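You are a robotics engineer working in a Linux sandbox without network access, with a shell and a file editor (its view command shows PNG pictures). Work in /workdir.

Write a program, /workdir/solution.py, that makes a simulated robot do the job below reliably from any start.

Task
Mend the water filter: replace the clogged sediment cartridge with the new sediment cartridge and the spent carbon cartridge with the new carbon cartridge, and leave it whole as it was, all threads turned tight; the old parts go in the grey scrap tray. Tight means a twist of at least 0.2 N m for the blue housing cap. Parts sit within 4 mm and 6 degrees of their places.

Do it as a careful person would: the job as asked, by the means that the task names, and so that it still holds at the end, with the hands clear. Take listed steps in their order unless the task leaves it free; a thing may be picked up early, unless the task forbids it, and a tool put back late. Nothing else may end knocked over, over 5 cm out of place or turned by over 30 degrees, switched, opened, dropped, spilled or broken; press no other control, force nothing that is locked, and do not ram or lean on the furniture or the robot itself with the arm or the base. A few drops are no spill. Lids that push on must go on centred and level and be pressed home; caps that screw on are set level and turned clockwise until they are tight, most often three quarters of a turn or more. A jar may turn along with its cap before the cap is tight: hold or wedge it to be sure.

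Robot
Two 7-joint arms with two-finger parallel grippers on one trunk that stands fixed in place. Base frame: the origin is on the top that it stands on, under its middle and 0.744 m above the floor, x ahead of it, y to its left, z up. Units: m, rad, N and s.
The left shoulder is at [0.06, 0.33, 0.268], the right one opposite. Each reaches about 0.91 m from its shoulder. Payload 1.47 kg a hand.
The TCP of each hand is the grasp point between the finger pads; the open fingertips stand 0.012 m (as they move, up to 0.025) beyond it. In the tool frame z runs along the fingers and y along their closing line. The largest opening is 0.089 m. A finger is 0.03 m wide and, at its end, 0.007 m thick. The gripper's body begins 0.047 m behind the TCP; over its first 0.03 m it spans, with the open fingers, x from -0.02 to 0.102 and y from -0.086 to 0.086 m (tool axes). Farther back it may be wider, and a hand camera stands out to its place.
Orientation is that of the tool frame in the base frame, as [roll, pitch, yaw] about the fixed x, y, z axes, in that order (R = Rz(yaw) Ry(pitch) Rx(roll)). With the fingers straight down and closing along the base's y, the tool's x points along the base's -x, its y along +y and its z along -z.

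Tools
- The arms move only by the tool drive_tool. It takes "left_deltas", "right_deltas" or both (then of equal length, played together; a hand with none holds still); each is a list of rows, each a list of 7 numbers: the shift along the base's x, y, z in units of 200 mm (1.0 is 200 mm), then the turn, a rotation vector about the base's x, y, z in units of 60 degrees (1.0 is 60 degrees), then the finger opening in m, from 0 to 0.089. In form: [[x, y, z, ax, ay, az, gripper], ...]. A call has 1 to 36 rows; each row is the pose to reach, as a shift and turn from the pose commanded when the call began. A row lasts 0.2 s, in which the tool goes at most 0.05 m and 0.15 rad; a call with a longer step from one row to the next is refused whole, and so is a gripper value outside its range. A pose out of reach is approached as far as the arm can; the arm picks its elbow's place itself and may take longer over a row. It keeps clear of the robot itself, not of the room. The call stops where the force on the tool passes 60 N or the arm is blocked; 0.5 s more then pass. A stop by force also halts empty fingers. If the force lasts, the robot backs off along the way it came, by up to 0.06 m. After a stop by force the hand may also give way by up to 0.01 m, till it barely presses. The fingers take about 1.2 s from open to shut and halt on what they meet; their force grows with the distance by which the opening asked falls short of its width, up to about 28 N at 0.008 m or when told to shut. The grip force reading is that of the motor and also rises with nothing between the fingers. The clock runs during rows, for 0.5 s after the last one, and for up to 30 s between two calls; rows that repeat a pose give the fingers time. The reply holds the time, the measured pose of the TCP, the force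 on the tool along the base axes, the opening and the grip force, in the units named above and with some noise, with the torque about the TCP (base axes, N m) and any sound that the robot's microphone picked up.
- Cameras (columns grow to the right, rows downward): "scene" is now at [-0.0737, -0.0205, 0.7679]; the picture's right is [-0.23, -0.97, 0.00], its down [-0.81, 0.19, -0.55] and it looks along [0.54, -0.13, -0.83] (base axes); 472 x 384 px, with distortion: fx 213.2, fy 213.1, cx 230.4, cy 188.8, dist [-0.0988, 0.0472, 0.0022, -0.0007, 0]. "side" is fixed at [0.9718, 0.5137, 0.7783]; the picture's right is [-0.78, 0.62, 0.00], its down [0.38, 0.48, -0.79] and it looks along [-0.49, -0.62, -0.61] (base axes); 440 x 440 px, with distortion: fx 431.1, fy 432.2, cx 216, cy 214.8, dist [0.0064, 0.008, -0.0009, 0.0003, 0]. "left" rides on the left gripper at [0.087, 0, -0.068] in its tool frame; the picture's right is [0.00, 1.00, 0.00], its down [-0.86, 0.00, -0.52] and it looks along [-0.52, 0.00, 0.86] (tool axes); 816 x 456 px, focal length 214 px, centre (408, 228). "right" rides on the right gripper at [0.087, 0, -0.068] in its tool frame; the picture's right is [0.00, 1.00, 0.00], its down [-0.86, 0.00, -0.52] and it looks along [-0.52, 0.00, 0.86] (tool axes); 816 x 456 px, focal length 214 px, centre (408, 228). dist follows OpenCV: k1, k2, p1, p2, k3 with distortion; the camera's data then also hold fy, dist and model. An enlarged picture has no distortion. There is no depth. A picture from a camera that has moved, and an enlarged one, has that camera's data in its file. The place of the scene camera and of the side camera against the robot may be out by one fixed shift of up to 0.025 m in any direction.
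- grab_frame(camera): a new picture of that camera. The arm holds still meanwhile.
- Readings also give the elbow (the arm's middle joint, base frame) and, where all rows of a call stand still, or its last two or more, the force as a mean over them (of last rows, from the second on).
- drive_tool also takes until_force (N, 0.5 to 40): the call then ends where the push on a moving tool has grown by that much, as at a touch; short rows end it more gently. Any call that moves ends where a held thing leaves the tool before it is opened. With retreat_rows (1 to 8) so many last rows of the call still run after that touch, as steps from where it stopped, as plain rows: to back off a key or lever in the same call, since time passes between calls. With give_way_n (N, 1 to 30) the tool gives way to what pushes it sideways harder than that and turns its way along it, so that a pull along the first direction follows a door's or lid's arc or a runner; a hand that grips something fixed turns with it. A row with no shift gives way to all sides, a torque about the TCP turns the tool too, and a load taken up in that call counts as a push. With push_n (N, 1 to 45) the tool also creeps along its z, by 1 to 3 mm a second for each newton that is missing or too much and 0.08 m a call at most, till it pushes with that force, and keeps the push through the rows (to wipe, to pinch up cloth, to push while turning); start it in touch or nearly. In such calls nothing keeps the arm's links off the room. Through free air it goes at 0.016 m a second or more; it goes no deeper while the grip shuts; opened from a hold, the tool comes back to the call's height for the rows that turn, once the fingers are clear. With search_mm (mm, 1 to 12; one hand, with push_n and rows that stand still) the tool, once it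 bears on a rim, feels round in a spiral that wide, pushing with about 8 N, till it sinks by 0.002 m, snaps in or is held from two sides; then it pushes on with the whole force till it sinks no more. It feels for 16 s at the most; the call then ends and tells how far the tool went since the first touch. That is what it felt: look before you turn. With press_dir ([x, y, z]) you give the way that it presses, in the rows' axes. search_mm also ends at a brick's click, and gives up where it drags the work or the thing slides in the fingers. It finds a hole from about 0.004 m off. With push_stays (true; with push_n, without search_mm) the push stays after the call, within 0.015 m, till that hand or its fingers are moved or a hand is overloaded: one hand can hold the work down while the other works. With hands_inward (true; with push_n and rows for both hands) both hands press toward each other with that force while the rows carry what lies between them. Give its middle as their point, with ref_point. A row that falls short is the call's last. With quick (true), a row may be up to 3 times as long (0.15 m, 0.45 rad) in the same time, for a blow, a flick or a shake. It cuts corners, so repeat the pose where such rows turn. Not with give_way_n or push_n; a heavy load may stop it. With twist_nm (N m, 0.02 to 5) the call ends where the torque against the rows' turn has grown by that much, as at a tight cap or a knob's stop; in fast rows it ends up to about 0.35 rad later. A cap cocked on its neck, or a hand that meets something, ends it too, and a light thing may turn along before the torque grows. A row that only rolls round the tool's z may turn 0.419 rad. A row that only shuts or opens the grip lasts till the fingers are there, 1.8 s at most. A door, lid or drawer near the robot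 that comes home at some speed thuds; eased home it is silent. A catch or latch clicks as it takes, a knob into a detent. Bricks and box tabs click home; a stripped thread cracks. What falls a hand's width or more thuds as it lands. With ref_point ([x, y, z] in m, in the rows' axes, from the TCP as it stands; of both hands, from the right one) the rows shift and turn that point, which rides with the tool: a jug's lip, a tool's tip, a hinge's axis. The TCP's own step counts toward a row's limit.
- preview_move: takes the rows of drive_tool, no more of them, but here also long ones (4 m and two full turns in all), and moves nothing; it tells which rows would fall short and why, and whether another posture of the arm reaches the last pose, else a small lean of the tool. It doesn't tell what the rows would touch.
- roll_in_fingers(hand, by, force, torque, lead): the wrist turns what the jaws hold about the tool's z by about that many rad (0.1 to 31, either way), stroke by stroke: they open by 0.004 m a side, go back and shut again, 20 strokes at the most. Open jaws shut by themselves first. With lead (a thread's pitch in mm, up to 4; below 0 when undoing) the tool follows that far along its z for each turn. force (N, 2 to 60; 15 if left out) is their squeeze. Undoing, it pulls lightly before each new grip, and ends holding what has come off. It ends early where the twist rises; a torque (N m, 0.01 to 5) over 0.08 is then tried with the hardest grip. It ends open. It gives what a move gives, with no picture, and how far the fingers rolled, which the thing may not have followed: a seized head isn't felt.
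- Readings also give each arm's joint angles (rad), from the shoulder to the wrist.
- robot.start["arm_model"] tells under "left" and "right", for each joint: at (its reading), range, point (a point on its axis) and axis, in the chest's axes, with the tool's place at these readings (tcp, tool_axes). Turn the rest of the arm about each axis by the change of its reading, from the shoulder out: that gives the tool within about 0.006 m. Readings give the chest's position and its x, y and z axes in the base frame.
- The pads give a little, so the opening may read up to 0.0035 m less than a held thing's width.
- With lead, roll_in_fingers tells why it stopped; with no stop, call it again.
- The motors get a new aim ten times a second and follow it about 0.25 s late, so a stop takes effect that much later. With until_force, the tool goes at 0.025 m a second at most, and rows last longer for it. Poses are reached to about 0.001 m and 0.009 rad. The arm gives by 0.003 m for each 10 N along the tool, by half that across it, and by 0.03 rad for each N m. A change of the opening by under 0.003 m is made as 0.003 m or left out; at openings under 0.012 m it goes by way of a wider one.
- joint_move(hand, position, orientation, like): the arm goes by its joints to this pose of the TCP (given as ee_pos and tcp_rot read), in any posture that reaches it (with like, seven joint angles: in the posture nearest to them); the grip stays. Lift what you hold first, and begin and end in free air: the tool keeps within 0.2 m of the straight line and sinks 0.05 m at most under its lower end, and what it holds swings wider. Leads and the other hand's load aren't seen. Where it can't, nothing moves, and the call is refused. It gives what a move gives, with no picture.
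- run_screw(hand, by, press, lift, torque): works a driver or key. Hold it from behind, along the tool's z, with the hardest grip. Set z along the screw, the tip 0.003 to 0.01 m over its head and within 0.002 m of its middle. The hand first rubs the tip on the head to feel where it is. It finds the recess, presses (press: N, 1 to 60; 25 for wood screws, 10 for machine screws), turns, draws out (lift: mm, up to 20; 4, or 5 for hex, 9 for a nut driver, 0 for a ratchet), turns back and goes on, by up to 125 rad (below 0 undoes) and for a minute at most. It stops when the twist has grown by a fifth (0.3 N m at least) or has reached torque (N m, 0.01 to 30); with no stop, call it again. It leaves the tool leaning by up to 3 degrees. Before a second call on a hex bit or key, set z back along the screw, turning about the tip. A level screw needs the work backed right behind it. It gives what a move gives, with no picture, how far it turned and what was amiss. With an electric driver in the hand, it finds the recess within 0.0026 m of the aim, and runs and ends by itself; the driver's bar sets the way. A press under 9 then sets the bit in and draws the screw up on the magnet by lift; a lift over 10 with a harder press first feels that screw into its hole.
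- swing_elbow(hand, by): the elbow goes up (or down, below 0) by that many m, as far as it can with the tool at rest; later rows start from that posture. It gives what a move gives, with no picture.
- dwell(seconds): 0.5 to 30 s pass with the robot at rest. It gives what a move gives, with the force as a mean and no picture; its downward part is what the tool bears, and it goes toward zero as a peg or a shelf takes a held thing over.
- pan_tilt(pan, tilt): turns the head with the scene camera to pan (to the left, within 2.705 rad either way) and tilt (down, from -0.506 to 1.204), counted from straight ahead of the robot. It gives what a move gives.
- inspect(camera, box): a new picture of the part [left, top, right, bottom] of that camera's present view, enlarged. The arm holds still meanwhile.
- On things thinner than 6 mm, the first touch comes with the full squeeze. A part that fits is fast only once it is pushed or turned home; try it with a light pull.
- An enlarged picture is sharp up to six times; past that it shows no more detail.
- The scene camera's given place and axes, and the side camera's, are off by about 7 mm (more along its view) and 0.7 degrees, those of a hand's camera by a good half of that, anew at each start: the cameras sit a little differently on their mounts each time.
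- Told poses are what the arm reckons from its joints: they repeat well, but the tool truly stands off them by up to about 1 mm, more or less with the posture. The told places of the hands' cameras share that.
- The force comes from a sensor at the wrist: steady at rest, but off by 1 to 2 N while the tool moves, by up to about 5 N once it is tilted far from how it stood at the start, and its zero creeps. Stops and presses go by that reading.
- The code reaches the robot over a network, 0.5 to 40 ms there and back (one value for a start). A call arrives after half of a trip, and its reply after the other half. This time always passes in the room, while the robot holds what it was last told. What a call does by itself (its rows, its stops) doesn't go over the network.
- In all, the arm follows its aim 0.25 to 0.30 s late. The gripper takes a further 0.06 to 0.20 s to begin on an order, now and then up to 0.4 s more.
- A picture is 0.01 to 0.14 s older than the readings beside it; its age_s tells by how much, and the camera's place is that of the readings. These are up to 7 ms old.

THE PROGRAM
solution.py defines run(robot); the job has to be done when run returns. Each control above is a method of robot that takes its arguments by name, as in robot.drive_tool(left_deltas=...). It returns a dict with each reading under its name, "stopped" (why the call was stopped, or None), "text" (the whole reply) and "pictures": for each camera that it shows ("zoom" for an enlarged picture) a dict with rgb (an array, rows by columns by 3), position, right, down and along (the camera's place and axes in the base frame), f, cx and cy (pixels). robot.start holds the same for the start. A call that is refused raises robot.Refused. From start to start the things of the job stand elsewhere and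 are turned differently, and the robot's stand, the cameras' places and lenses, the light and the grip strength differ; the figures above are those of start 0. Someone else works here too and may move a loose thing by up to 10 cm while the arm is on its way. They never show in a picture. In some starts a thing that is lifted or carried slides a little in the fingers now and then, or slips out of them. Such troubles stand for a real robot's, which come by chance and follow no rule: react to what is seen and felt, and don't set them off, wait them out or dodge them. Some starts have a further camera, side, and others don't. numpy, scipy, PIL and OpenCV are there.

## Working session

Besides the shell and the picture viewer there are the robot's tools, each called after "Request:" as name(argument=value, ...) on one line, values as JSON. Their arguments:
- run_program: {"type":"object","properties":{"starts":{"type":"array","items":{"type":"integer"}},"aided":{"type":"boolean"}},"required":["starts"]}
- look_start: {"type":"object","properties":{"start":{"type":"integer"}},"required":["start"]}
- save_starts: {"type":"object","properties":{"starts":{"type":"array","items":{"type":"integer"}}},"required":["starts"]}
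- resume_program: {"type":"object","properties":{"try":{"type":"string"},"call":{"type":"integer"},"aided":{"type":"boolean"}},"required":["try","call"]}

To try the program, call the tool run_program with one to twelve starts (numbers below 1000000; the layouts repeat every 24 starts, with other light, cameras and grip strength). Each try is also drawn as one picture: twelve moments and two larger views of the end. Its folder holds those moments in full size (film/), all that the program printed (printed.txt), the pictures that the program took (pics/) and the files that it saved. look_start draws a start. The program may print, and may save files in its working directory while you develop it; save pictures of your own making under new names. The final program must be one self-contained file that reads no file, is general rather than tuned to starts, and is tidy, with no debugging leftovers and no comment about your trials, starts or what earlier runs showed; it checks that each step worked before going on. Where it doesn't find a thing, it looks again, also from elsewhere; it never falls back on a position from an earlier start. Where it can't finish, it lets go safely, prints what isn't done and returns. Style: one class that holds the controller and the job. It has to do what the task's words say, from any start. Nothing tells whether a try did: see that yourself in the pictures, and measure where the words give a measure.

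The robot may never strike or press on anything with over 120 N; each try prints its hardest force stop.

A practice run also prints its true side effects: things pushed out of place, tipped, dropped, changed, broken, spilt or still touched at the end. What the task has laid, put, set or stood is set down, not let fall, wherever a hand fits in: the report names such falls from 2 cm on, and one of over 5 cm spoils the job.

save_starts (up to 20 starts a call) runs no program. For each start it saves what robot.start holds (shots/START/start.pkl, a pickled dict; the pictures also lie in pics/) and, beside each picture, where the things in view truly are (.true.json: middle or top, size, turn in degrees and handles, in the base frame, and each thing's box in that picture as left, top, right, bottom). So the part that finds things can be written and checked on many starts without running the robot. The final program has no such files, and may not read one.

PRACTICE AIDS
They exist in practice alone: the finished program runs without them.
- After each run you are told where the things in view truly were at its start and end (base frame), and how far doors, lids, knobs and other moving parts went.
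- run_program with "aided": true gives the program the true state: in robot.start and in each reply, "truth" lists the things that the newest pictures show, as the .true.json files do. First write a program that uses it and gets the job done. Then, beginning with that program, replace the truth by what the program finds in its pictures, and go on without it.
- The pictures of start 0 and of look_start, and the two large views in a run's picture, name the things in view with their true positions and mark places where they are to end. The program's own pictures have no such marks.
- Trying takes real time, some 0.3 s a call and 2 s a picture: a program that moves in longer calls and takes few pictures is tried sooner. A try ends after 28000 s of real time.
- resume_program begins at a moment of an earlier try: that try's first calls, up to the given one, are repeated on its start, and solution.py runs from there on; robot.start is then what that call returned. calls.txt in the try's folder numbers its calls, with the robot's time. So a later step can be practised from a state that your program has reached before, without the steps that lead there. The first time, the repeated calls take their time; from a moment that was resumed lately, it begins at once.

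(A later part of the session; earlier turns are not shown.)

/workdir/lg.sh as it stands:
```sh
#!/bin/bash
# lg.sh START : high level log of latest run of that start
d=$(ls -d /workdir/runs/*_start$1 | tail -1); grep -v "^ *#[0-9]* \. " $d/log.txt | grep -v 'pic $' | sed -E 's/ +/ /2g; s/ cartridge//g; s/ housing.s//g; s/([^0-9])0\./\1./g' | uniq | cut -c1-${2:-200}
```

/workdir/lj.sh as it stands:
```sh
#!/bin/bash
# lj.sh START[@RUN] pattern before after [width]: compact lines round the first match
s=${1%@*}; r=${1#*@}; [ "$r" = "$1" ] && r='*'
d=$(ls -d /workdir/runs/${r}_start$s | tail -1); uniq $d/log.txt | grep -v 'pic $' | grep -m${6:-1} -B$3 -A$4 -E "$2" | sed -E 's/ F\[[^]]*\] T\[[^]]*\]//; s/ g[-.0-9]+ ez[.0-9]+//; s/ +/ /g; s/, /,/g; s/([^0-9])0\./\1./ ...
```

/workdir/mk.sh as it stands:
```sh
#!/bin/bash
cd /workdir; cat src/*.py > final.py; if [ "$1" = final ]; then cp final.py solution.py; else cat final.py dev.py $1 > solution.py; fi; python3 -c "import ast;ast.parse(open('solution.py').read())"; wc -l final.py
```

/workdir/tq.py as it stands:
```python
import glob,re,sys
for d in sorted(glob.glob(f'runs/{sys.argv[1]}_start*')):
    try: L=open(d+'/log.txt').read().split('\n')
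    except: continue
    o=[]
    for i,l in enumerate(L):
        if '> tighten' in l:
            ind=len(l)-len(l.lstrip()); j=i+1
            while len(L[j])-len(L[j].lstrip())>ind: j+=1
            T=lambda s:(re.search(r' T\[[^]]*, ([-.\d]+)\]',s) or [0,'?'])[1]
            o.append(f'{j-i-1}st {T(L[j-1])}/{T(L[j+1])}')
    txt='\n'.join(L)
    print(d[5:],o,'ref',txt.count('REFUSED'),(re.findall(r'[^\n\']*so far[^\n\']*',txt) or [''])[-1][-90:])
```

View /workdir/runs/026_start210/film.png

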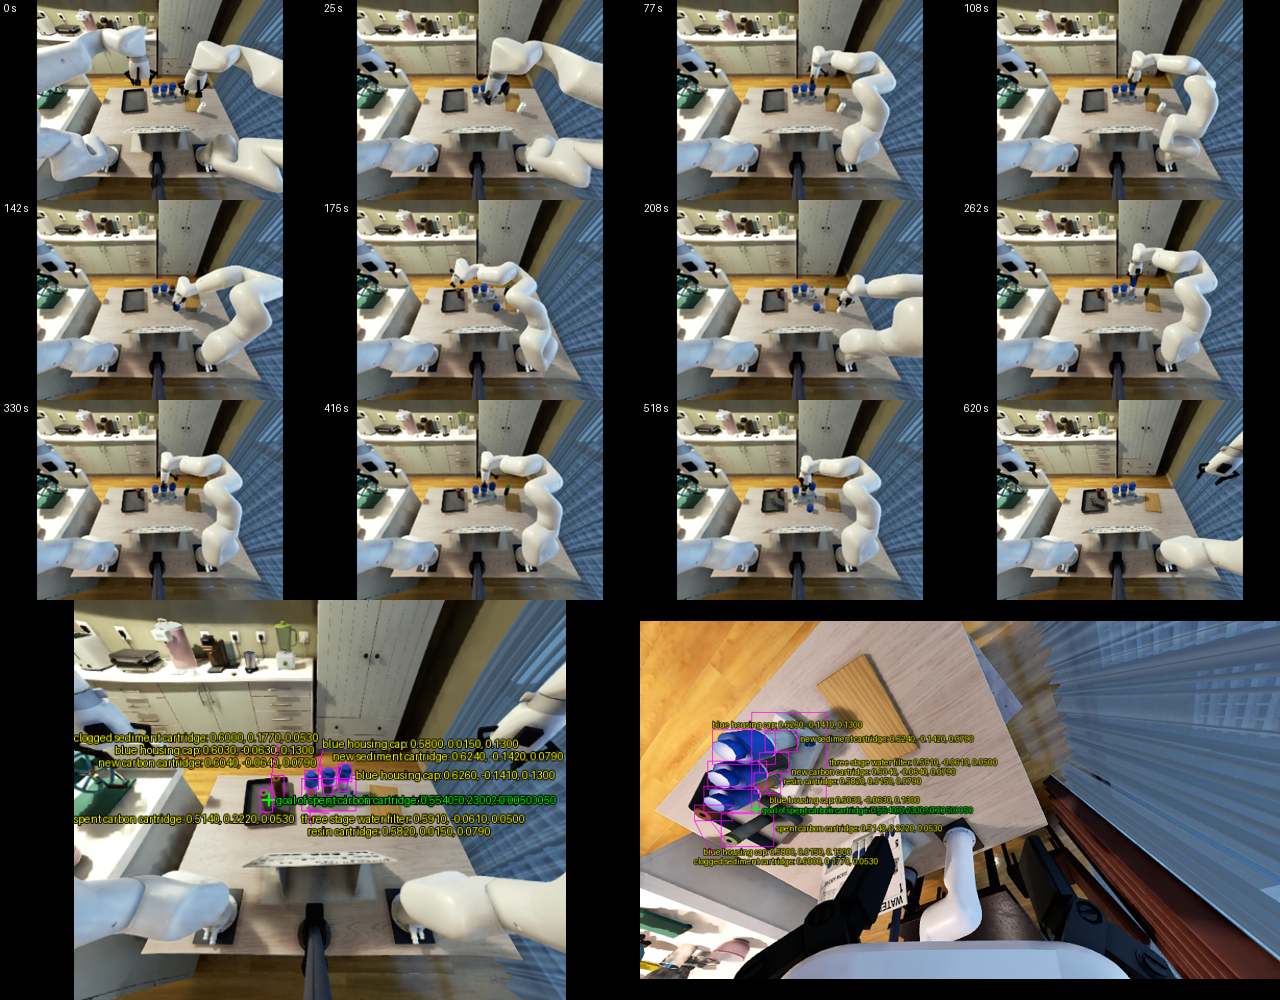

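```bash
cd /workdir && ./mk.sh
```

```text
1699 final.py
```

Request:
run_program(starts=[216,217,218,219,220,221,222,223], aided=true)

```text
start 216: the program ran to its end; ended at 765 s after 408 calls; force stops 0; side effects: none; picture: runs/027_start216/film.png
truly, at the start (base frame, m): three stage water filter middle [0.454, -0.224, 0.057], turned 2.0 degrees; new sediment cartridge middle [0.141, -0.199, 0.066], turned 45.0 degrees; new carbon cartridge middle [0.182, -0.122, 0.066], turned 56.0 degrees; resin cartridge middle [0.533, -0.233, 0.087], turned 2.0 degrees; blue housing cap middle [0.364, -0.238, 0.141], turned 2.0 degrees; blue housing cap middle [0.449, -0.236, 0.141], turned 2.0 degrees; blue housing cap middle [0.533, -0.233, 0.141], turned 2.0 degrees; clogged sediment cartridge middle [0.364, -0.238, 0.087], turned 2.0 degrees; spent carbon cartridge middle [0.449, -0.236, 0.087], turned 2.0 degrees; filter scrap top [0.763, -0.177, 0.0], turned -9.0 degrees; water filter leaflet middle [0.61, 0.029, 0.146], turned 34.0 degrees; cartridge board middle [0.204, -0.217, 0.001], turned 1.0 degrees
truly, at the end (base frame, m): three stage water filter middle [0.454, -0.224, 0.057], turned 2.0 degrees; new sediment cartridge middle [0.364, -0.238, 0.087], turned -167.0 degrees; new carbon cartridge middle [0.447, -0.234, 0.087], turned 116.0 degrees; resin cartridge middle [0.533, -0.233, 0.087], turned 2.0 degrees; blue housing cap middle [0.364, -0.238, 0.141], turned 57.0 degrees; blue housing cap middle [0.448, -0.236, 0.141], turned 117.0 degrees; blue housing cap middle [0.533, -0.233, 0.141], turned 2.0 degrees; clogged sediment cartridge middle [0.748, -0.224, 0.06], turned 76.0 degrees; spent carbon cartridge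 middle [0.766, -0.131, 0.06], turned 16.0 degrees; filter scrap top [0.763, -0.177, 0.0], turned -9.0 degrees
Trouble: the new carbon cartridge slipped out of the fingers. | The filter is mended. |  sim 765.4 wall 859

start 217: the simulator could not run this start; take another

start 218: the program ran to its end; ended at 728 s after 418 calls; force stops 0; side effects: none; picture: runs/027_start218/film.png
truly, at the start (base frame, m): three stage water filter middle [0.616, 0.029, 0.057], turned 85.0 degrees; new sediment cartridge middle [0.592, -0.409, 0.017], turned 2.0 degrees; new carbon cartridge middle [0.599, -0.153, 0.035], turned -172.0 degrees; resin cartridge middle [0.634, 0.108, 0.088], turned 85.0 degrees; blue housing cap middle [0.62, -0.065, 0.143], turned 85.0 degrees; blue housing cap middle [0.627, 0.022, 0.144], turned 166.0 degrees; blue housing cap middle [0.634, 0.108, 0.143], turned 85.0 degrees; clogged sediment cartridge middle [0.62, -0.065, 0.088], turned 85.0 degrees; spent carbon cartridge middle [0.627, 0.022, 0.088], turned 85.0 degrees; filter scrap top [0.545, 0.332, -0.001], turned 104.0 degrees; water filter leaflet middle [0.181, 0.042, 0.128], turned 87.0 degrees; grey scrap tray middle [0.545, 0.332, 0.013], turned 104.0 degrees
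truly, at the end (base frame, m): three stage water filter middle [0.616, 0.028, 0.057], turned 85.0 degrees; new sediment cartridge middle [0.621, -0.064, 0.088], turned -49.0 degrees; new carbon cartridge middle [0.627, 0.022, 0.088], turned 162.0 degrees; resin cartridge middle [0.634, 0.108, 0.088], turned 85.0 degrees; blue housing cap middle [0.62, -0.065, 0.143], turned 37.0 degrees; blue housing cap middle [0.627, 0.022, 0.143], turned 140.0 degrees; blue housing cap middle [0.634, 0.108, 0.143], turned 85.0 degrees; clogged sediment cartridge middle [0.586, 0.338, 0.061], turned 161.0 degrees; spent carbon cartridge middle [0.5, 0.315, 0.061], turned 175.0 degrees; filter scrap top [0.545, 0.332, -0.001], turned 104.0 degrees
The filter is mended. |  sim 728.5 wall 852

start 219: the program ran to its end; ended at 670 s after 364 calls; force stops 0; side effects: none; picture: runs/027_start219/film.png
truly, at the start (base frame, m): three stage water filter middle [0.584, -0.052, 0.061], turned 80.0 degrees; new sediment cartridge middle [0.575, -0.228, 0.063], turned 85.0 degrees; new carbon cartridge middle [0.645, -0.399, 0.07], turned 145.0 degrees; resin cartridge middle [0.611, 0.03, 0.093], turned 80.0 degrees; blue housing cap middle [0.579, -0.15, 0.151], turned 80.0 degrees; blue housing cap middle [0.595, -0.06, 0.153], turned -85.0 degrees; blue housing cap middle [0.611, 0.03, 0.151], turned 80.0 degrees; clogged sediment cartridge middle [0.579, -0.15, 0.093], turned 80.0 degrees; spent carbon cartridge middle [0.595, -0.06, 0.093], turned 80.0 degrees; filter scrap top [0.508, 0.238, -0.001], turned 100.0 degrees; water filter leaflet middle [0.195, -0.023, 0.128], turned 88.0 degrees; cartridge board middle [0.564, -0.329, 0.0], turned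 89.0 degrees
truly, at the end (base frame, m): three stage water filter middle [0.584, -0.052, 0.061], turned 80.0 degrees; new sediment cartridge middle [0.58, -0.15, 0.093], turned 129.0 degrees; new carbon cartridge middle [0.596, -0.059, 0.093], turned -82.0 degrees; resin cartridge middle [0.611, 0.029, 0.093], turned 80.0 degrees; blue housing cap middle [0.579, -0.15, 0.151], turned -31.0 degrees; blue housing cap middle [0.595, -0.06, 0.151], turned 169.0 degrees; blue housing cap middle [0.611, 0.029, 0.151], turned 80.0 degrees; clogged sediment cartridge middle [0.46, 0.232, 0.064], turned -130.0 degrees; spent carbon cartridge middle [0.548, 0.249, 0.064], turned 135.0 degrees; filter scrap top [0.508, 0.238, -0.001], turned 100.0 degrees
Trouble: the clogged sediment cartridge is not where it was. | The filter is mended. |  sim 670.5 wall 775

start 220: the program ran to its end; ended at 549 s after 316 calls; force stops 0; side effects: none; picture: runs/027_start220/film.png
truly, at the start (base frame, m): three stage water filter middle [0.612, -0.023, 0.064], turned 86.0 degrees; new sediment cartridge middle [0.599, -0.385, 0.072], turned 118.0 degrees; new carbon cartridge middle [0.683, -0.351, 0.072], turned 171.0 degrees; resin cartridge middle [0.631, 0.062, 0.096], turned 86.0 degrees; blue housing cap middle [0.617, -0.122, 0.157], turned -118.0 degrees; blue housing cap middle [0.624, -0.03, 0.157], turned -113.0 degrees; blue housing cap middle [0.631, 0.062, 0.155], turned 86.0 degrees; clogged sediment cartridge middle [0.617, -0.122, 0.096], turned 86.0 degrees; spent carbon cartridge middle [0.624, -0.03, 0.096], turned 86.0 degrees; filter scrap top [0.527, 0.278, 0.001], turned 113.0 degrees; water filter leaflet middle [0.196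, -0.08, 0.13], turned 95.0 degrees; grey scrap tray middle [0.527, 0.278, 0.016], turned 113.0 degrees; cartridge board middle [0.584, -0.324, 0.002], turned 88.0 degrees
truly, at the end (base frame, m): three stage water filter middle [0.612, -0.023, 0.064], turned 86.0 degrees; new sediment cartridge middle [0.618, -0.122, 0.096], turned 59.0 degrees; new carbon cartridge middle [0.624, -0.029, 0.096], turned -115.0 degrees; resin cartridge middle [0.631, 0.062, 0.096], turned 86.0 degrees; blue housing cap middle [0.617, -0.122, 0.155], turned 14.0 degrees; blue housing cap middle [0.624, -0.03, 0.155], turned 26.0 degrees; blue housing cap middle [0.631, 0.062, 0.155], turned 86.0 degrees; clogged sediment cartridge middle [0.488, 0.258, 0.067], turned 100.0 degrees; spent carbon cartridge middle [0.57, 0.294, 0.067], turned 160.0 degrees; filter scrap top [0.527, 0.278, 0.001], turned 113.0 degrees
The filter is mended. |  sim 548.5 wall 622

start 221: the program ran to its end; ended at 711 s after 411 calls; force stops 0; side effects: none; picture: runs/027_start221/film.png
truly, at the start (base frame, m): three stage water filter middle [0.578, -0.077, 0.06], turned 70.0 degrees; new sediment cartridge middle [0.637, -0.547, 0.022], turned -4.0 degrees; new carbon cartridge middle [0.573, -0.271, 0.059], turned 108.0 degrees; resin cartridge middle [0.615, -0.007, 0.09], turned 70.0 degrees; blue housing cap middle [0.559, -0.165, 0.145], turned -160.0 degrees; blue housing cap middle [0.587, -0.086, 0.144], turned 167.0 degrees; blue housing cap middle [0.615, -0.007, 0.143], turned 70.0 degrees; clogged sediment cartridge middle [0.559, -0.165, 0.09], turned 70.0 degrees; spent carbon cartridge middle [0.587, -0.086, 0.09], turned 70.0 degrees; filter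 scrap top [0.593, 0.194, 0.004], turned 79.0 degrees; water filter leaflet middle [0.217, -0.052, 0.133], turned 82.0 degrees; cartridge board middle [0.518, -0.401, 0.005], turned 86.0 degrees; grey scrap tray middle [0.593, 0.194, 0.018], turned 79.0 degrees
truly, at the end (base frame, m): three stage water filter middle [0.578, -0.077, 0.06], turned 70.0 degrees; new sediment cartridge middle [0.559, -0.165, 0.09], turned 173.0 degrees; new carbon cartridge middle [0.587, -0.087, 0.09], turned 137.0 degrees; resin cartridge middle [0.615, -0.008, 0.09], turned 70.0 degrees; blue housing cap middle [0.558, -0.165, 0.143], turned -23.0 degrees; blue housing cap middle [0.587, -0.087, 0.143], turned -53.0 degrees; blue housing cap middle [0.615, -0.008, 0.143], turned 70.0 degrees; clogged sediment cartridge middle [0.544, 0.202, 0.063], turned 101.0 degrees; spent carbon cartridge middle [0.632, 0.186, 0.063], turned 146.0 degrees; filter scrap top [0.593, 0.194, 0.004], turned 79.0 degrees
Trouble: the new sediment cartridge slipped out of the fingers. | The filter is mended. |  sim 710.8 wall 813

start 222: the program ran to its end; ended at 663 s after 363 calls; force stops 0; side effects: none; picture: runs/027_start222/film.png
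truly, at the start (base frame, m): three stage water filter middle [0.582, -0.011, 0.059], turned 55.0 degrees; new sediment cartridge middle [0.376, -0.463, 0.02], turned -6.0 degrees; new carbon cartridge middle [0.606, -0.253, 0.058], turned 115.0 degrees; resin cartridge middle [0.636, 0.045, 0.088], turned 55.0 degrees; blue housing cap middle [0.541, -0.09, 0.141], turned 161.0 degrees; blue housing cap middle [0.588, -0.022, 0.141], turned 84.0 degrees; blue housing cap middle [0.636, 0.045, 0.14], turned 55.0 degrees; clogged sediment cartridge middle [0.541, -0.09, 0.088], turned 55.0 degrees; spent carbon cartridge middle [0.588, -0.022, 0.088], turned 55.0 degrees; filter scrap top [0.522, 0.275, 0.003], turned 91.0 degrees; water filter leaflet middle [0.186, 0.006, 0.132], turned 85.0 degrees; grey scrap tray middle [0.522, 0.275, 0.018], turned 91.0 degrees
truly, at the end (base frame, m): three stage water filter middle [0.582, -0.011, 0.059], turned 55.0 degrees; new sediment cartridge middle [0.541, -0.09, 0.088], turned 124.0 degrees; new carbon cartridge middle [0.589, -0.021, 0.088], turned 160.0 degrees; resin cartridge middle [0.636, 0.045, 0.088], turned 55.0 degrees; blue housing cap middle [0.541, -0.09, 0.14], turned -177.0 degrees; blue housing cap middle [0.588, -0.022, 0.14], turned 12.0 degrees; blue housing cap middle [0.636, 0.045, 0.14], turned 55.0 degrees; clogged sediment cartridge middle [0.562, 0.273, 0.062], turned 159.0 degrees; spent carbon cartridge middle [0.471, 0.274, 0.062], turned 51.0 degrees; filter scrap top [0.522, 0.275, 0.003], turned 91.0 degrees
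The filter is mended. |  sim 662.9 wall 768

start 223: the program ran to its end; ended at 635 s after 375 calls; force stops 0; side effects: none; picture: runs/027_start223/film.png
truly, at the start (base frame, m): three stage water filter middle [0.598, 0.004, 0.058], turned 100.0 degrees; new sediment cartridge middle [0.398, -0.471, 0.018], turned 176.0 degrees; new carbon cartridge middle [0.509, -0.494, 0.018], turned 174.0 degrees; resin cartridge middle [0.595, 0.084, 0.088], turned 100.0 degrees; blue housing cap middle [0.624, -0.083, 0.142], turned 100.0 degrees; blue housing cap middle [0.61, 0.0, 0.143], turned -135.0 degrees; blue housing cap middle [0.595, 0.084, 0.142], turned 100.0 degrees; clogged sediment cartridge middle [0.624, -0.083, 0.088], turned 100.0 degrees; spent carbon cartridge middle [0.61, 0.0, 0.088], turned 100.0 degrees; filter scrap top [0.579, 0.29, 0.001], turned 91.0 degrees; water filter leaflet middle [0.175, 0.048, 0.129], turned 80.0 degrees; cartridge board middle [0.479, -0.32, 0.002], turned 85.0 degrees
truly, at the end (base frame, m): three stage water filter middle [0.597, 0.004, 0.058], turned 100.0 degrees; new sediment cartridge middle [0.624, -0.084, 0.088], turned -79.0 degrees; new carbon cartridge middle [0.61, 0.0, 0.088], turned 19.0 degrees; resin cartridge middle [0.595, 0.083, 0.088], turned 100.0 degrees; blue housing cap middle [0.624, -0.084, 0.142], turned 124.0 degrees; blue housing cap middle [0.609, 0.0, 0.142], turned 82.0 degrees; blue housing cap middle [0.595, 0.083, 0.142], turned 100.0 degrees; clogged sediment cartridge middle [0.531, 0.284, 0.061], turned 100.0 degrees; spent carbon cartridge middle [0.622, 0.29, 0.061], turned 175.0 degrees; filter scrap top [0.579, 0.29, 0.001], turned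 91.0 degrees
The filter is mended. |  sim 635.2 wall 759
```

Request:
run_program(starts=[224,225,226,227,228,229,230,231], aided=true)

```text
start 224: the program ran to its end; ended at 554 s after 311 calls; force stops 0; side effects: none; picture: runs/028_start224/film.png
truly, at the start (base frame, m): three stage water filter middle [0.538, -0.072, 0.058], turned 100.0 degrees; new sediment cartridge middle [0.452, -0.386, 0.067], turned -49.0 degrees; new carbon cartridge middle [0.571, -0.394, 0.067], turned -15.0 degrees; resin cartridge middle [0.536, 0.008, 0.088], turned 100.0 degrees; blue housing cap middle [0.566, -0.159, 0.144], turned -140.0 degrees; blue housing cap middle [0.551, -0.076, 0.144], turned -130.0 degrees; blue housing cap middle [0.536, 0.008, 0.142], turned 100.0 degrees; clogged sediment cartridge middle [0.566, -0.159, 0.088], turned 100.0 degrees; spent carbon cartridge middle [0.551, -0.076, 0.088], turned 100.0 degrees; filter scrap top [0.508, 0.22, 0.001], turned 77.0 degrees; water filter leaflet middle [0.16, 0.009, 0.129], turned 83.0 degrees; cartridge board middle [0.512, -0.336, 0.002], turned 93.0 degrees; grey scrap tray middle [0.508, 0.22, 0.014], turned 77.0 degrees
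truly, at the end (base frame, m): three stage water filter middle [0.538, -0.072, 0.058], turned 100.0 degrees; new sediment cartridge middle [0.564, -0.159, 0.088], turned -112.0 degrees; new carbon cartridge middle [0.549, -0.075, 0.088], turned 74.0 degrees; resin cartridge middle [0.536, 0.008, 0.088], turned 100.0 degrees; blue housing cap middle [0.564, -0.16, 0.142], turned -6.0 degrees; blue housing cap middle [0.55, -0.076, 0.142], turned 5.0 degrees; blue housing cap middle [0.536, 0.008, 0.142], turned 100.0 degrees; clogged sediment cartridge middle [0.464, 0.226, 0.061], turned 116.0 degrees; spent carbon cartridge middle [0.554, 0.21, 0.061], turned 55.0 degrees; filter scrap top [0.508, 0.22, 0.001], turned 77.0 degrees
The filter is mended. |  sim 553.7 wall 625

start 225: the program ran to its end; ended at 655 s after 357 calls; force stops 0; side effects: none; picture: runs/028_start225/film.png
truly, at the start (base frame, m): three stage water filter middle [0.606, 0.032, 0.052], turned 52.0 degrees; new sediment cartridge middle [0.586, -0.282, 0.06], turned 53.0 degrees; new carbon cartridge middle [0.495, -0.323, 0.051], turned 1.0 degrees; resin cartridge middle [0.663, 0.086, 0.081], turned 52.0 degrees; blue housing cap middle [0.56, -0.046, 0.135], turned 52.0 degrees; blue housing cap middle [0.612, 0.02, 0.135], turned 110.0 degrees; blue housing cap middle [0.663, 0.086, 0.135], turned 52.0 degrees; clogged sediment cartridge middle [0.56, -0.046, 0.081], turned 52.0 degrees; spent carbon cartridge middle [0.612, 0.02, 0.081], turned 52.0 degrees; filter scrap top [0.576, 0.342, -0.005], turned 90.0 degrees; water filter leaflet middle [0.226, 0.092, 0.124], turned 83.0 degrees; cartridge board middle [0.511, -0.233, -0.004], turned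 74.0 degrees
truly, at the end (base frame, m): three stage water filter middle [0.606, 0.032, 0.052], turned 52.0 degrees; new sediment cartridge middle [0.561, -0.047, 0.081], turned -37.0 degrees; new carbon cartridge middle [0.612, 0.021, 0.081], turned 46.0 degrees; resin cartridge middle [0.663, 0.086, 0.081], turned 52.0 degrees; blue housing cap middle [0.56, -0.046, 0.135], turned 111.0 degrees; blue housing cap middle [0.612, 0.02, 0.135], turned 175.0 degrees; blue housing cap middle [0.663, 0.087, 0.135], turned 52.0 degrees; clogged sediment cartridge middle [0.53, 0.342, 0.055], turned 150.0 degrees; spent carbon cartridge middle [0.621, 0.344, 0.055], turned 10.0 degrees; filter scrap top [0.576, 0.342, -0.005], turned 90.0 degrees
The filter is mended. |  sim 655.0 wall 740

start 226: the program ran to its end; ended at 704 s after 395 calls; force stops 0; side effects: none; picture: runs/028_start226/film.png
truly, at the start (base frame, m): three stage water filter middle [0.612, -0.057, 0.063], turned 112.0 degrees; new sediment cartridge middle [0.432, -0.393, 0.062], turned -122.0 degrees; new carbon cartridge middle [0.645, -0.233, 0.045], turned 177.0 degrees; resin cartridge middle [0.593, 0.023, 0.093], turned 112.0 degrees; blue housing cap middle [0.659, -0.139, 0.151], turned -130.0 degrees; blue housing cap middle [0.626, -0.058, 0.15], turned 168.0 degrees; blue housing cap middle [0.593, 0.023, 0.149], turned 112.0 degrees; clogged sediment cartridge middle [0.659, -0.139, 0.093], turned 112.0 degrees; spent carbon cartridge middle [0.626, -0.058, 0.093], turned 112.0 degrees; filter scrap top [0.496, 0.222, 0.003], turned 90.0 degrees; water filter leaflet middle [0.21, -0.068, 0.132], turned 92.0 degrees; grey scrap tray middle [0.496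, 0.222, 0.017], turned 90.0 degrees
truly, at the end (base frame, m): three stage water filter middle [0.612, -0.058, 0.063], turned 112.0 degrees; new sediment cartridge middle [0.659, -0.142, 0.093], turned -152.0 degrees; new carbon cartridge middle [0.627, -0.061, 0.093], turned 15.0 degrees; resin cartridge middle [0.593, 0.023, 0.093], turned 112.0 degrees; blue housing cap middle [0.658, -0.14, 0.149], turned 108.0 degrees; blue housing cap middle [0.626, -0.059, 0.149], turned -18.0 degrees; blue housing cap middle [0.593, 0.023, 0.149], turned 112.0 degrees; clogged sediment cartridge middle [0.448, 0.222, 0.066], turned -143.0 degrees; spent carbon cartridge middle [0.534, 0.222, 0.066], turned -146.0 degrees; filter scrap top [0.496, 0.222, 0.003], turned 90.0 degrees
The filter is mended. |  sim 704.4 wall 811

start 227: the program ran to its end; ended at 724 s after 402 calls; force stops 0; side effects: none; picture: runs/028_start227/film.png
truly, at the start (base frame, m): three stage water filter middle [0.6, 0.049, 0.061], turned 97.0 degrees; new sediment cartridge middle [0.552, -0.219, 0.07], turned 22.0 degrees; new carbon cartridge middle [0.501, -0.093, 0.06], turned -90.0 degrees; resin cartridge middle [0.603, 0.134, 0.093], turned 97.0 degrees; blue housing cap middle [0.623, -0.046, 0.152], turned -108.0 degrees; blue housing cap middle [0.613, 0.044, 0.151], turned 97.0 degrees; blue housing cap middle [0.603, 0.134, 0.151], turned 97.0 degrees; clogged sediment cartridge middle [0.623, -0.046, 0.093], turned 97.0 degrees; spent carbon cartridge middle [0.613, 0.044, 0.093], turned 97.0 degrees; filter scrap top [0.51, 0.321, 0.0], turned 107.0 degrees; grey scrap tray middle [0.51, 0.321, 0.014], turned 107.0 degrees; water filter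 leaflet middle [0.179, -0.004, 0.129], turned 101.0 degrees
truly, at the end (base frame, m): three stage water filter middle [0.6, 0.049, 0.061], turned 97.0 degrees; new sediment cartridge middle [0.624, -0.046, 0.093], turned -168.0 degrees; new carbon cartridge middle [0.615, 0.043, 0.093], turned -119.0 degrees; resin cartridge middle [0.603, 0.133, 0.093], turned 97.0 degrees; blue housing cap middle [0.623, -0.046, 0.151], turned 31.0 degrees; blue housing cap middle [0.613, 0.044, 0.151], turned 36.0 degrees; blue housing cap middle [0.603, 0.133, 0.151], turned 97.0 degrees; clogged sediment cartridge middle [0.47, 0.3, 0.064], turned 123.0 degrees; spent carbon cartridge middle [0.552, 0.332, 0.064], turned 171.0 degrees; filter scrap top [0.51, 0.321, 0.0], turned 107.0 degrees
Trouble: the new sediment cartridge does not go home. | Trouble: the new sediment cartridge does not go home. | The filter is mended. |  sim 724.0 wall 829

start 228: the program ran to its end; ended at 627 s after 352 calls; force stops 0; side effects: none; picture: runs/028_start228/film.png
truly, at the start (base frame, m): three stage water filter middle [0.628, 0.024, 0.058], turned 77.0 degrees; new sediment cartridge middle [0.427, 0.055, 0.057], turned 99.0 degrees; new carbon cartridge middle [0.54, -0.465, 0.019], turned 173.0 degrees; resin cartridge middle [0.656, 0.098, 0.087], turned 77.0 degrees; blue housing cap middle [0.62, -0.066, 0.141], turned 77.0 degrees; blue housing cap middle [0.638, 0.016, 0.141], turned 77.0 degrees; blue housing cap middle [0.656, 0.098, 0.141], turned 77.0 degrees; clogged sediment cartridge middle [0.62, -0.066, 0.087], turned 77.0 degrees; spent carbon cartridge middle [0.638, 0.016, 0.087], turned 77.0 degrees; filter scrap top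 [0.576, 0.298, 0.001], turned 90.0 degrees; water filter leaflet middle [0.178, 0.049, 0.13], turned 84.0 degrees; cartridge board middle [0.502, -0.288, 0.002], turned 86.0 degrees
truly, at the end (base frame, m): three stage water filter middle [0.628, 0.024, 0.058], turned 77.0 degrees; new sediment cartridge middle [0.62, -0.066, 0.087], turned -20.0 degrees; new carbon cartridge middle [0.637, 0.017, 0.087], turned -178.0 degrees; resin cartridge middle [0.656, 0.098, 0.087], turned 77.0 degrees; blue housing cap middle [0.62, -0.066, 0.141], turned -174.0 degrees; blue housing cap middle [0.638, 0.016, 0.141], turned 77.0 degrees; blue housing cap middle [0.656, 0.098, 0.141], turned 77.0 degrees; clogged sediment cartridge middle [0.531, 0.291, 0.06], turned 108.0 degrees; spent carbon cartridge middle [0.622, 0.294, 0.06], turned 168.0 degrees; filter scrap top [0.576, 0.298, 0.001], turned 90.0 degrees
The filter is mended. |  sim 626.7 wall 707

start 229: the program ran to its end; ended at 606 s after 344 calls; force stops 0; side effects: none; picture: runs/028_start229/film.png
truly, at the start (base frame, m): three stage water filter middle [0.545, -0.039, 0.063], turned 99.0 degrees; new sediment cartridge middle [0.574, -0.298, 0.072], turned 87.0 degrees; new carbon cartridge middle [0.59, -0.51, 0.02], turned 4.0 degrees; resin cartridge middle [0.544, 0.048, 0.096], turned 99.0 degrees; blue housing cap middle [0.574, -0.135, 0.157], turned -93.0 degrees; blue housing cap middle [0.559, -0.044, 0.155], turned 99.0 degrees; blue housing cap middle [0.544, 0.048, 0.155], turned 99.0 degrees; clogged sediment cartridge middle [0.574, -0.135, 0.096], turned 99.0 degrees; spent carbon cartridge middle [0.559, -0.044, 0.096], turned 99.0 degrees;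 filter scrap top [0.508, 0.244, 0.0], turned 96.0 degrees; water filter leaflet middle [0.18, -0.021, 0.128], turned 92.0 degrees
truly, at the end (base frame, m): three stage water filter middle [0.546, -0.039, 0.063], turned 99.0 degrees; new sediment cartridge middle [0.574, -0.135, 0.096], turned 43.0 degrees; new carbon cartridge middle [0.56, -0.043, 0.096], turned 167.0 degrees; resin cartridge middle [0.545, 0.048, 0.096], turned 99.0 degrees; blue housing cap middle [0.573, -0.136, 0.155], turned 161.0 degrees; blue housing cap middle [0.559, -0.044, 0.155], turned 7.0 degrees; blue housing cap middle [0.545, 0.048, 0.155], turned 99.0 degrees; clogged sediment cartridge middle [0.462, 0.237, 0.066], turned 115.0 degrees; spent carbon cartridge middle [0.552, 0.248, 0.066], turned 153.0 degrees; filter scrap top [0.508, 0.244, 0.0], turned 96.0 degrees
The filter is mended. |  sim 605.9 wall 701

start 230: the program ran to its end; ended at 700 s after 397 calls; force stops 0; side effects: none; picture: runs/028_start230/film.png
truly, at the start (base frame, m): three stage water filter middle [0.568, -0.012, 0.061], turned 106.0 degrees; new sediment cartridge middle [0.437, -0.388, 0.07], turned 139.0 degrees; new carbon cartridge middle [0.676, -0.211, 0.021], turned -74.0 degrees; resin cartridge middle [0.558, 0.067, 0.091], turned 106.0 degrees; blue housing cap middle [0.604, -0.097, 0.145], turned 145.0 degrees; blue housing cap middle [0.581, -0.015, 0.146], turned -110.0 degrees; blue housing cap middle [0.558, 0.067, 0.145], turned 106.0 degrees; clogged sediment cartridge middle [0.604, -0.097, 0.091], turned 106.0 degrees; spent carbon cartridge middle [0.581, -0.015, 0.091], turned 106.0 degrees; filter scrap top [0.512, 0.272, 0.003],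 turned 92.0 degrees; water filter leaflet middle [0.196, 0.021, 0.132], turned 92.0 degrees; grey scrap tray middle [0.512, 0.272, 0.016], turned 92.0 degrees; cartridge board middle [0.519, -0.34, 0.004], turned 104.0 degrees
truly, at the end (base frame, m): three stage water filter middle [0.568, -0.012, 0.061], turned 106.0 degrees; new sediment cartridge middle [0.604, -0.097, 0.091], turned 109.0 degrees; new carbon cartridge middle [0.579, -0.015, 0.091], turned 21.0 degrees; resin cartridge middle [0.558, 0.067, 0.091], turned 106.0 degrees; blue housing cap middle [0.604, -0.097, 0.145], turned -36.0 degrees; blue housing cap middle [0.581, -0.015, 0.145], turned -133.0 degrees; blue housing cap middle [0.558, 0.067, 0.145], turned 106.0 degrees; clogged sediment cartridge middle [0.465, 0.27, 0.064], turned 106.0 degrees; spent carbon cartridge middle [0.554, 0.278, 0.064], turned -179.0 degrees; filter scrap top [0.512, 0.272, 0.003], turned 92.0 degrees
Trouble: the fingers missed the sediment housing's cap. | The filter is mended. |  sim 699.6 wall 803

start 231: the program ran to its end; ended at 780 s after 438 calls; force stops 0; side effects: none; picture: runs/028_start231/film.png
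truly, at the start (base frame, m): three stage water filter middle [0.51, -0.217, 0.056], turned 32.0 degrees; new sediment cartridge middle [0.057, -0.23, 0.015], turned 91.0 degrees; new carbon cartridge middle [0.257, -0.269, 0.065], turned -41.0 degrees; resin cartridge middle [0.586, -0.184, 0.087], turned 32.0 degrees; blue housing cap middle [0.437, -0.278, 0.142], turned 32.0 degrees; blue housing cap middle [0.512, -0.231, 0.142], turned 32.0 degrees; blue housing cap middle [0.586, -0.184, 0.142], turned 32.0 degrees; clogged sediment cartridge middle [0.437, -0.278, 0.087], turned 32.0 degrees; spent carbon cartridge middle [0.512, -0.231, 0.087], turned 32.0 degrees; filter scrap top [0.817, -0.143, -0.004], turned 11.0 degrees; cartridge board middle [0.201, -0.215, -0.003], turned 0.0 degrees; water filter leaflet middle [0.496, 0.209, 0.125], turned 12.0 degrees
truly, at the end (base frame, m): three stage water filter middle [0.51, -0.218, 0.056], turned 32.0 degrees; new sediment cartridge middle [0.438, -0.278, 0.087], turned 161.0 degrees; new carbon cartridge middle [0.511, -0.231, 0.087], turned -131.0 degrees; resin cartridge middle [0.586, -0.184, 0.087], turned 32.0 degrees; blue housing cap middle [0.437, -0.278, 0.142], turned -41.0 degrees; blue housing cap middle [0.511, -0.231, 0.142], turned -30.0 degrees; blue housing cap middle [0.586, -0.184, 0.142], turned 32.0 degrees; clogged sediment cartridge middle [0.823, -0.188, 0.058], turned -22.0 degrees; spent carbon cartridge middle [0.792, -0.104, 0.058], turned 19.0 degrees; filter scrap top [0.817, -0.143, -0.004], turned 11.0 degrees
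The filter is mended. |  sim 779.8 wall 859
```

```bash
cd /workdir && python3 tq.py 027; python3 tq.py 028; ./lg.sh 227 170 | sed -n '/> insert_new 0/,/> close_housing 0/p' | grep -v search; ./lj.sh 230 'fingers missed' 10 6 170
```

```text
027_start216 ['18st 0.6/0.0', '13st 0.61/0.0'] ref 0 
027_start218 ['4st 0.57/-0.01', '4st 0.68/0.02'] ref 0 
027_start219 ['3st 0.57/0.01', '4st 0.6/0.01'] ref 0 
027_start220 ['3st 0.57/0.01', '2st 0.59/0.02'] ref 0 
027_start221 ['16st 0.5/0.0', '12st 0.56/0.02'] ref 0 
027_start222 ['13st 0.7/-0.01', '12st 0.57/-0.01'] ref 0 
027_start223 ['6st 0.61/0.01', '4st 0.52/-0.03'] ref 0 
028_start224 ['10st 0.49/0.01', '3st 0.59/0.02'] ref 0 
028_start225 ['6st 0.55/-0.02', '9st 0.49/-0.01'] ref 0 
028_start226 ['15st 0.5/-0.02', '18st 0.5/-0.01'] ref 7 
028_start227 ['5st 0.51/0.01', '5st 0.49/-0.02'] ref 0 
028_start228 ['2st 0.55/0.01', '3st 0.55/0.0'] ref 0 
028_start229 ['4st 0.55/0.01', '4st 0.77/0.0'] ref 0 
028_start230 ['13st 0.79/0.0', '13st 0.49/0.01'] ref 0 
028_start231 ['20st 0.51/0.0', '19st 0.56/-0.01'] ref 1 
> insert_new 0
 > take <new sediment [ .5492 -.2191 .0694] [. . 1.]> [goal[ .623 -.045 .093]]
  > locate <new sediment [ .5492 -.2191 .0694] [. . 1.]>
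   = polish <new sediment [ .5494 -.2186 .0687] [. . 1.]> -> .7249 (.2s)
  = plan <new sediment [ .5494 -.2186 .0687] [. . 1.]> -> plan(right c.00 hold([. . .0602],[-. -. -1.]) open .071 [[ .5494 -.2186 .1289],z[-. -. -1.]]) (.2s)
  > pick plan(right c.00 hold([. . .0602],[-. -. -1.]) open .071 [[ .5494 -.2186 .1289],z[-. -. -1.]]) [V,V]
   = polish <new sediment [ .552 -.2207 .0724] [-. -. 1.]> -> .7437 (.5s)
 = carry_to -> [[[ .6225 -.0448 .1533],z[ . . -1.]],.0713] (.2s)
 = lower [[ .6225 -.0448 .1533],z[ . . -1.]] -> .0473 (.0s)
 = lower [[ .6204 -.0386 .1533],z[ . . -1.]] -> .0163 (.0s)
 !! insert_new: the new sediment does not go home
Trouble: the new sediment does not go home.
> recover
 > set_down [goal[ .416 -.164 .06 ],goal[ .392 -.104 .06 ],goal[.356 .1 .06 ]..8]
  = carry_to -> [[[ .416 -.164 .1201],z[ . . -1.]],.0713] (.2s)
  = lower [[ .416 -.164 .1201],z[ . . -1.]] .0200 -> .0169 (.0s)
  #131 pic TRUE new sediment[.42, -.166, .06]y-18t0
  = in_sight <new sediment [ .4165 -.1634 .0768] [-. -. 1.]> -> True (.0s)
 = refit_filter -> True [.612 .0449 7.9709] (.6s)
> insert_new 0
 > take <new sediment [ .4165 -.1634 .0768] [-. -. 1.]> [goal[ .623 -.045 .093]]
  > locate <new sediment [ .4165 -.1634 .0768] [-. -. 1.]>
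   = polish <new sediment [ .4196 -.1664 .0611] [ . -. 1.]> -> .6207 (.2s)
  = plan <new sediment [ .4196 -.1664 .0611] [ . -. 1.]> -> plan(right c.00 hold([. . .0602],[-. -. -1.]) open .071 [[ .4196 -.1664 .1213],z[-. . -1.]]) (.2s)
  > pick plan(right c.00 hold([. . .0602],[-. -. -1.]) open .071 [[ .4196 -.1664 .1213],z[-. . -1.]]) [V,V]
   = polish <new sediment [ .4196 -.167 .0616] [ . -. 1.]> -> .5910 (.5s)
 = carry_to -> [[[ .6225 -.0448 .1533],z[ . . -1.]],.0713] (.2s)
 = lower [[ .6225 -.0448 .1533],z[ . . -1.]] -> .0175 (.0s)
 = lower [[ .6188 -.0462 .1533],z[ . . -1.]] -> .0176 (.0s)
 !! insert_new: the new sediment does not go home
Trouble: the new sediment does not go home.
> recover
 > set_down [goal[ .392 -.104 .06 ],goal[.356 .1 .06 ],goal[.416 .112 .06 ]..8]
  = carry_to -> [[[ .392 -.104 .1201],z[ . . -1.]],.0713] (.1s)
  = lower [[ .392 -.104 .1201],z[ . . -1.]] .0200 -> .0183 (.0s)
  #169 pic TRUE new sediment[.397, -.102, .06]y-57t0
  = in_sight <new sediment [ .3925 -.1032 .0782] [-. -. 1.]> -> True (.0s)
 = refit_filter -> True [.6124 .0449 7.9657] (.6s)
> insert_new 0
 > take <new sediment [ .3925 -.1032 .0782] [-. -. 1.]> [goal[ .623 -.045 .093]]
  > locate <new sediment [ .3925 -.1032 .0782] [-. -. 1.]>
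   = polish <new sediment [ .3951 -.1038 .0621] [ . -. 1.]> -> .4859 (.3s)
  = plan <new sediment [ .3951 -.1038 .0621] [ . -. 1.]> -> plan(right c.01 hold([. . .0602],[-. -. -1.]) open .071 [[ .3951 -.1038 .1223],z[-. . -1.]]) (.3s)
  > pick plan(right c.01 hold([. . .0602],[-. -. -1.]) open .071 [[ .3951 -.1038 .1223],z[-. . -1.]]) [V,V]
   = polish <new sediment [ .3957 -.1044 .0625] [-. . 1.]> -> .6690 (.4s)
 = carry_to -> [[[ .6225 -.0448 .1533],z[ . . -1.]],.0713] (.2s)
 = lower [[ .6225 -.0448 .1533],z[ . . -1.]] -> .0027 (.0s)
 #200 pic TRUE new sediment[.624, -.046, .093]y-168t0
 = refit_filter -> True [.6117 .0448 7.9742] (.6s)
 = in_sight <new sediment [ .6225 -.0448 .0931] [. . 1.]> -> True (.1s)
> close_housing 0
 = search <sediment cap [ .44 -.1034 .0367] [-. -. 1.]> [ .44 -.1034 .0367] -> [[.5876,[ .4403 -.1032 .0401],[. . 1.]],[.5870,[ .4389 -.1042 .0349],[. . 1.]],[.5609,[ .44
 = polish <sediment cap [ .441 -.1035 .0349] [. . 1.]> -> .4346 (.2s)
 = plan <sediment cap [ .441 -.1035 .0349] [. . 1.]> -> plan(right c.01 hold([. . .042],[-. -. -1.]) open .065 [[ .441 -.1035 .0769],z[-. -. -1.]]) (.1s)
 > pick plan(right c.01 hold([. . .042],[-. -. -1.]) open .065 [[ .441 -.1035 .0769],z[-. -. -1.]]) [V,V]
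 #164 . r t299.6 p[.4074,-.0823,.2195] q[.7,-.13,-.08,2.2,-.01,1.07,-1.27] w.0647 
 #165 . rJ t300.9 p[.4414,-.1035,.1417] q[.64,.03,-.1,2.27,.0,.84,-.78] w.0647 
 = polish <sediment cap [ .4413 -.1036 .035 ] [ . -. 1.]> -> .4437 (.2s)
 #168 . r t302.0 p[.4414,-.1036,.1416] q[.64,.03,-.1,2.27,.0,.84,-.78] w.0647 
 #169 . r t305.1 p[.4416,-.1032,.0767] q[.52,.16,.01,2.33,-.0,.65,-.77] w.0647 {'until_force': 5} 
 #170 . r t307.3 p[.4416,-.1032,.0766] q[.52,.16,.01,2.33,-.0,.65,-.77] w.0 
 !! pick: the fingers missed the sediment cap
Trouble: the fingers missed the sediment cap.
> recover
 #171 . rJ t308.7 p[.4741,-.0856,.216] q[.51,-.14,.02,2.33,.0,.65,-.78] w.0 
 #172 . rJ t309.6 p[.5031,-.0941,.2518] q[.48,-.16,-.01,2.28,.07,.62,-.7] w.0 
 #173 . r t312.0 p[.5031,-.0934,.2514] q[.48,-.16,-.0,2.29,.06,.61,-.7] w.0884 
 #174 pic TRUE blue housing[.452,-.044,.033]y106t0
```

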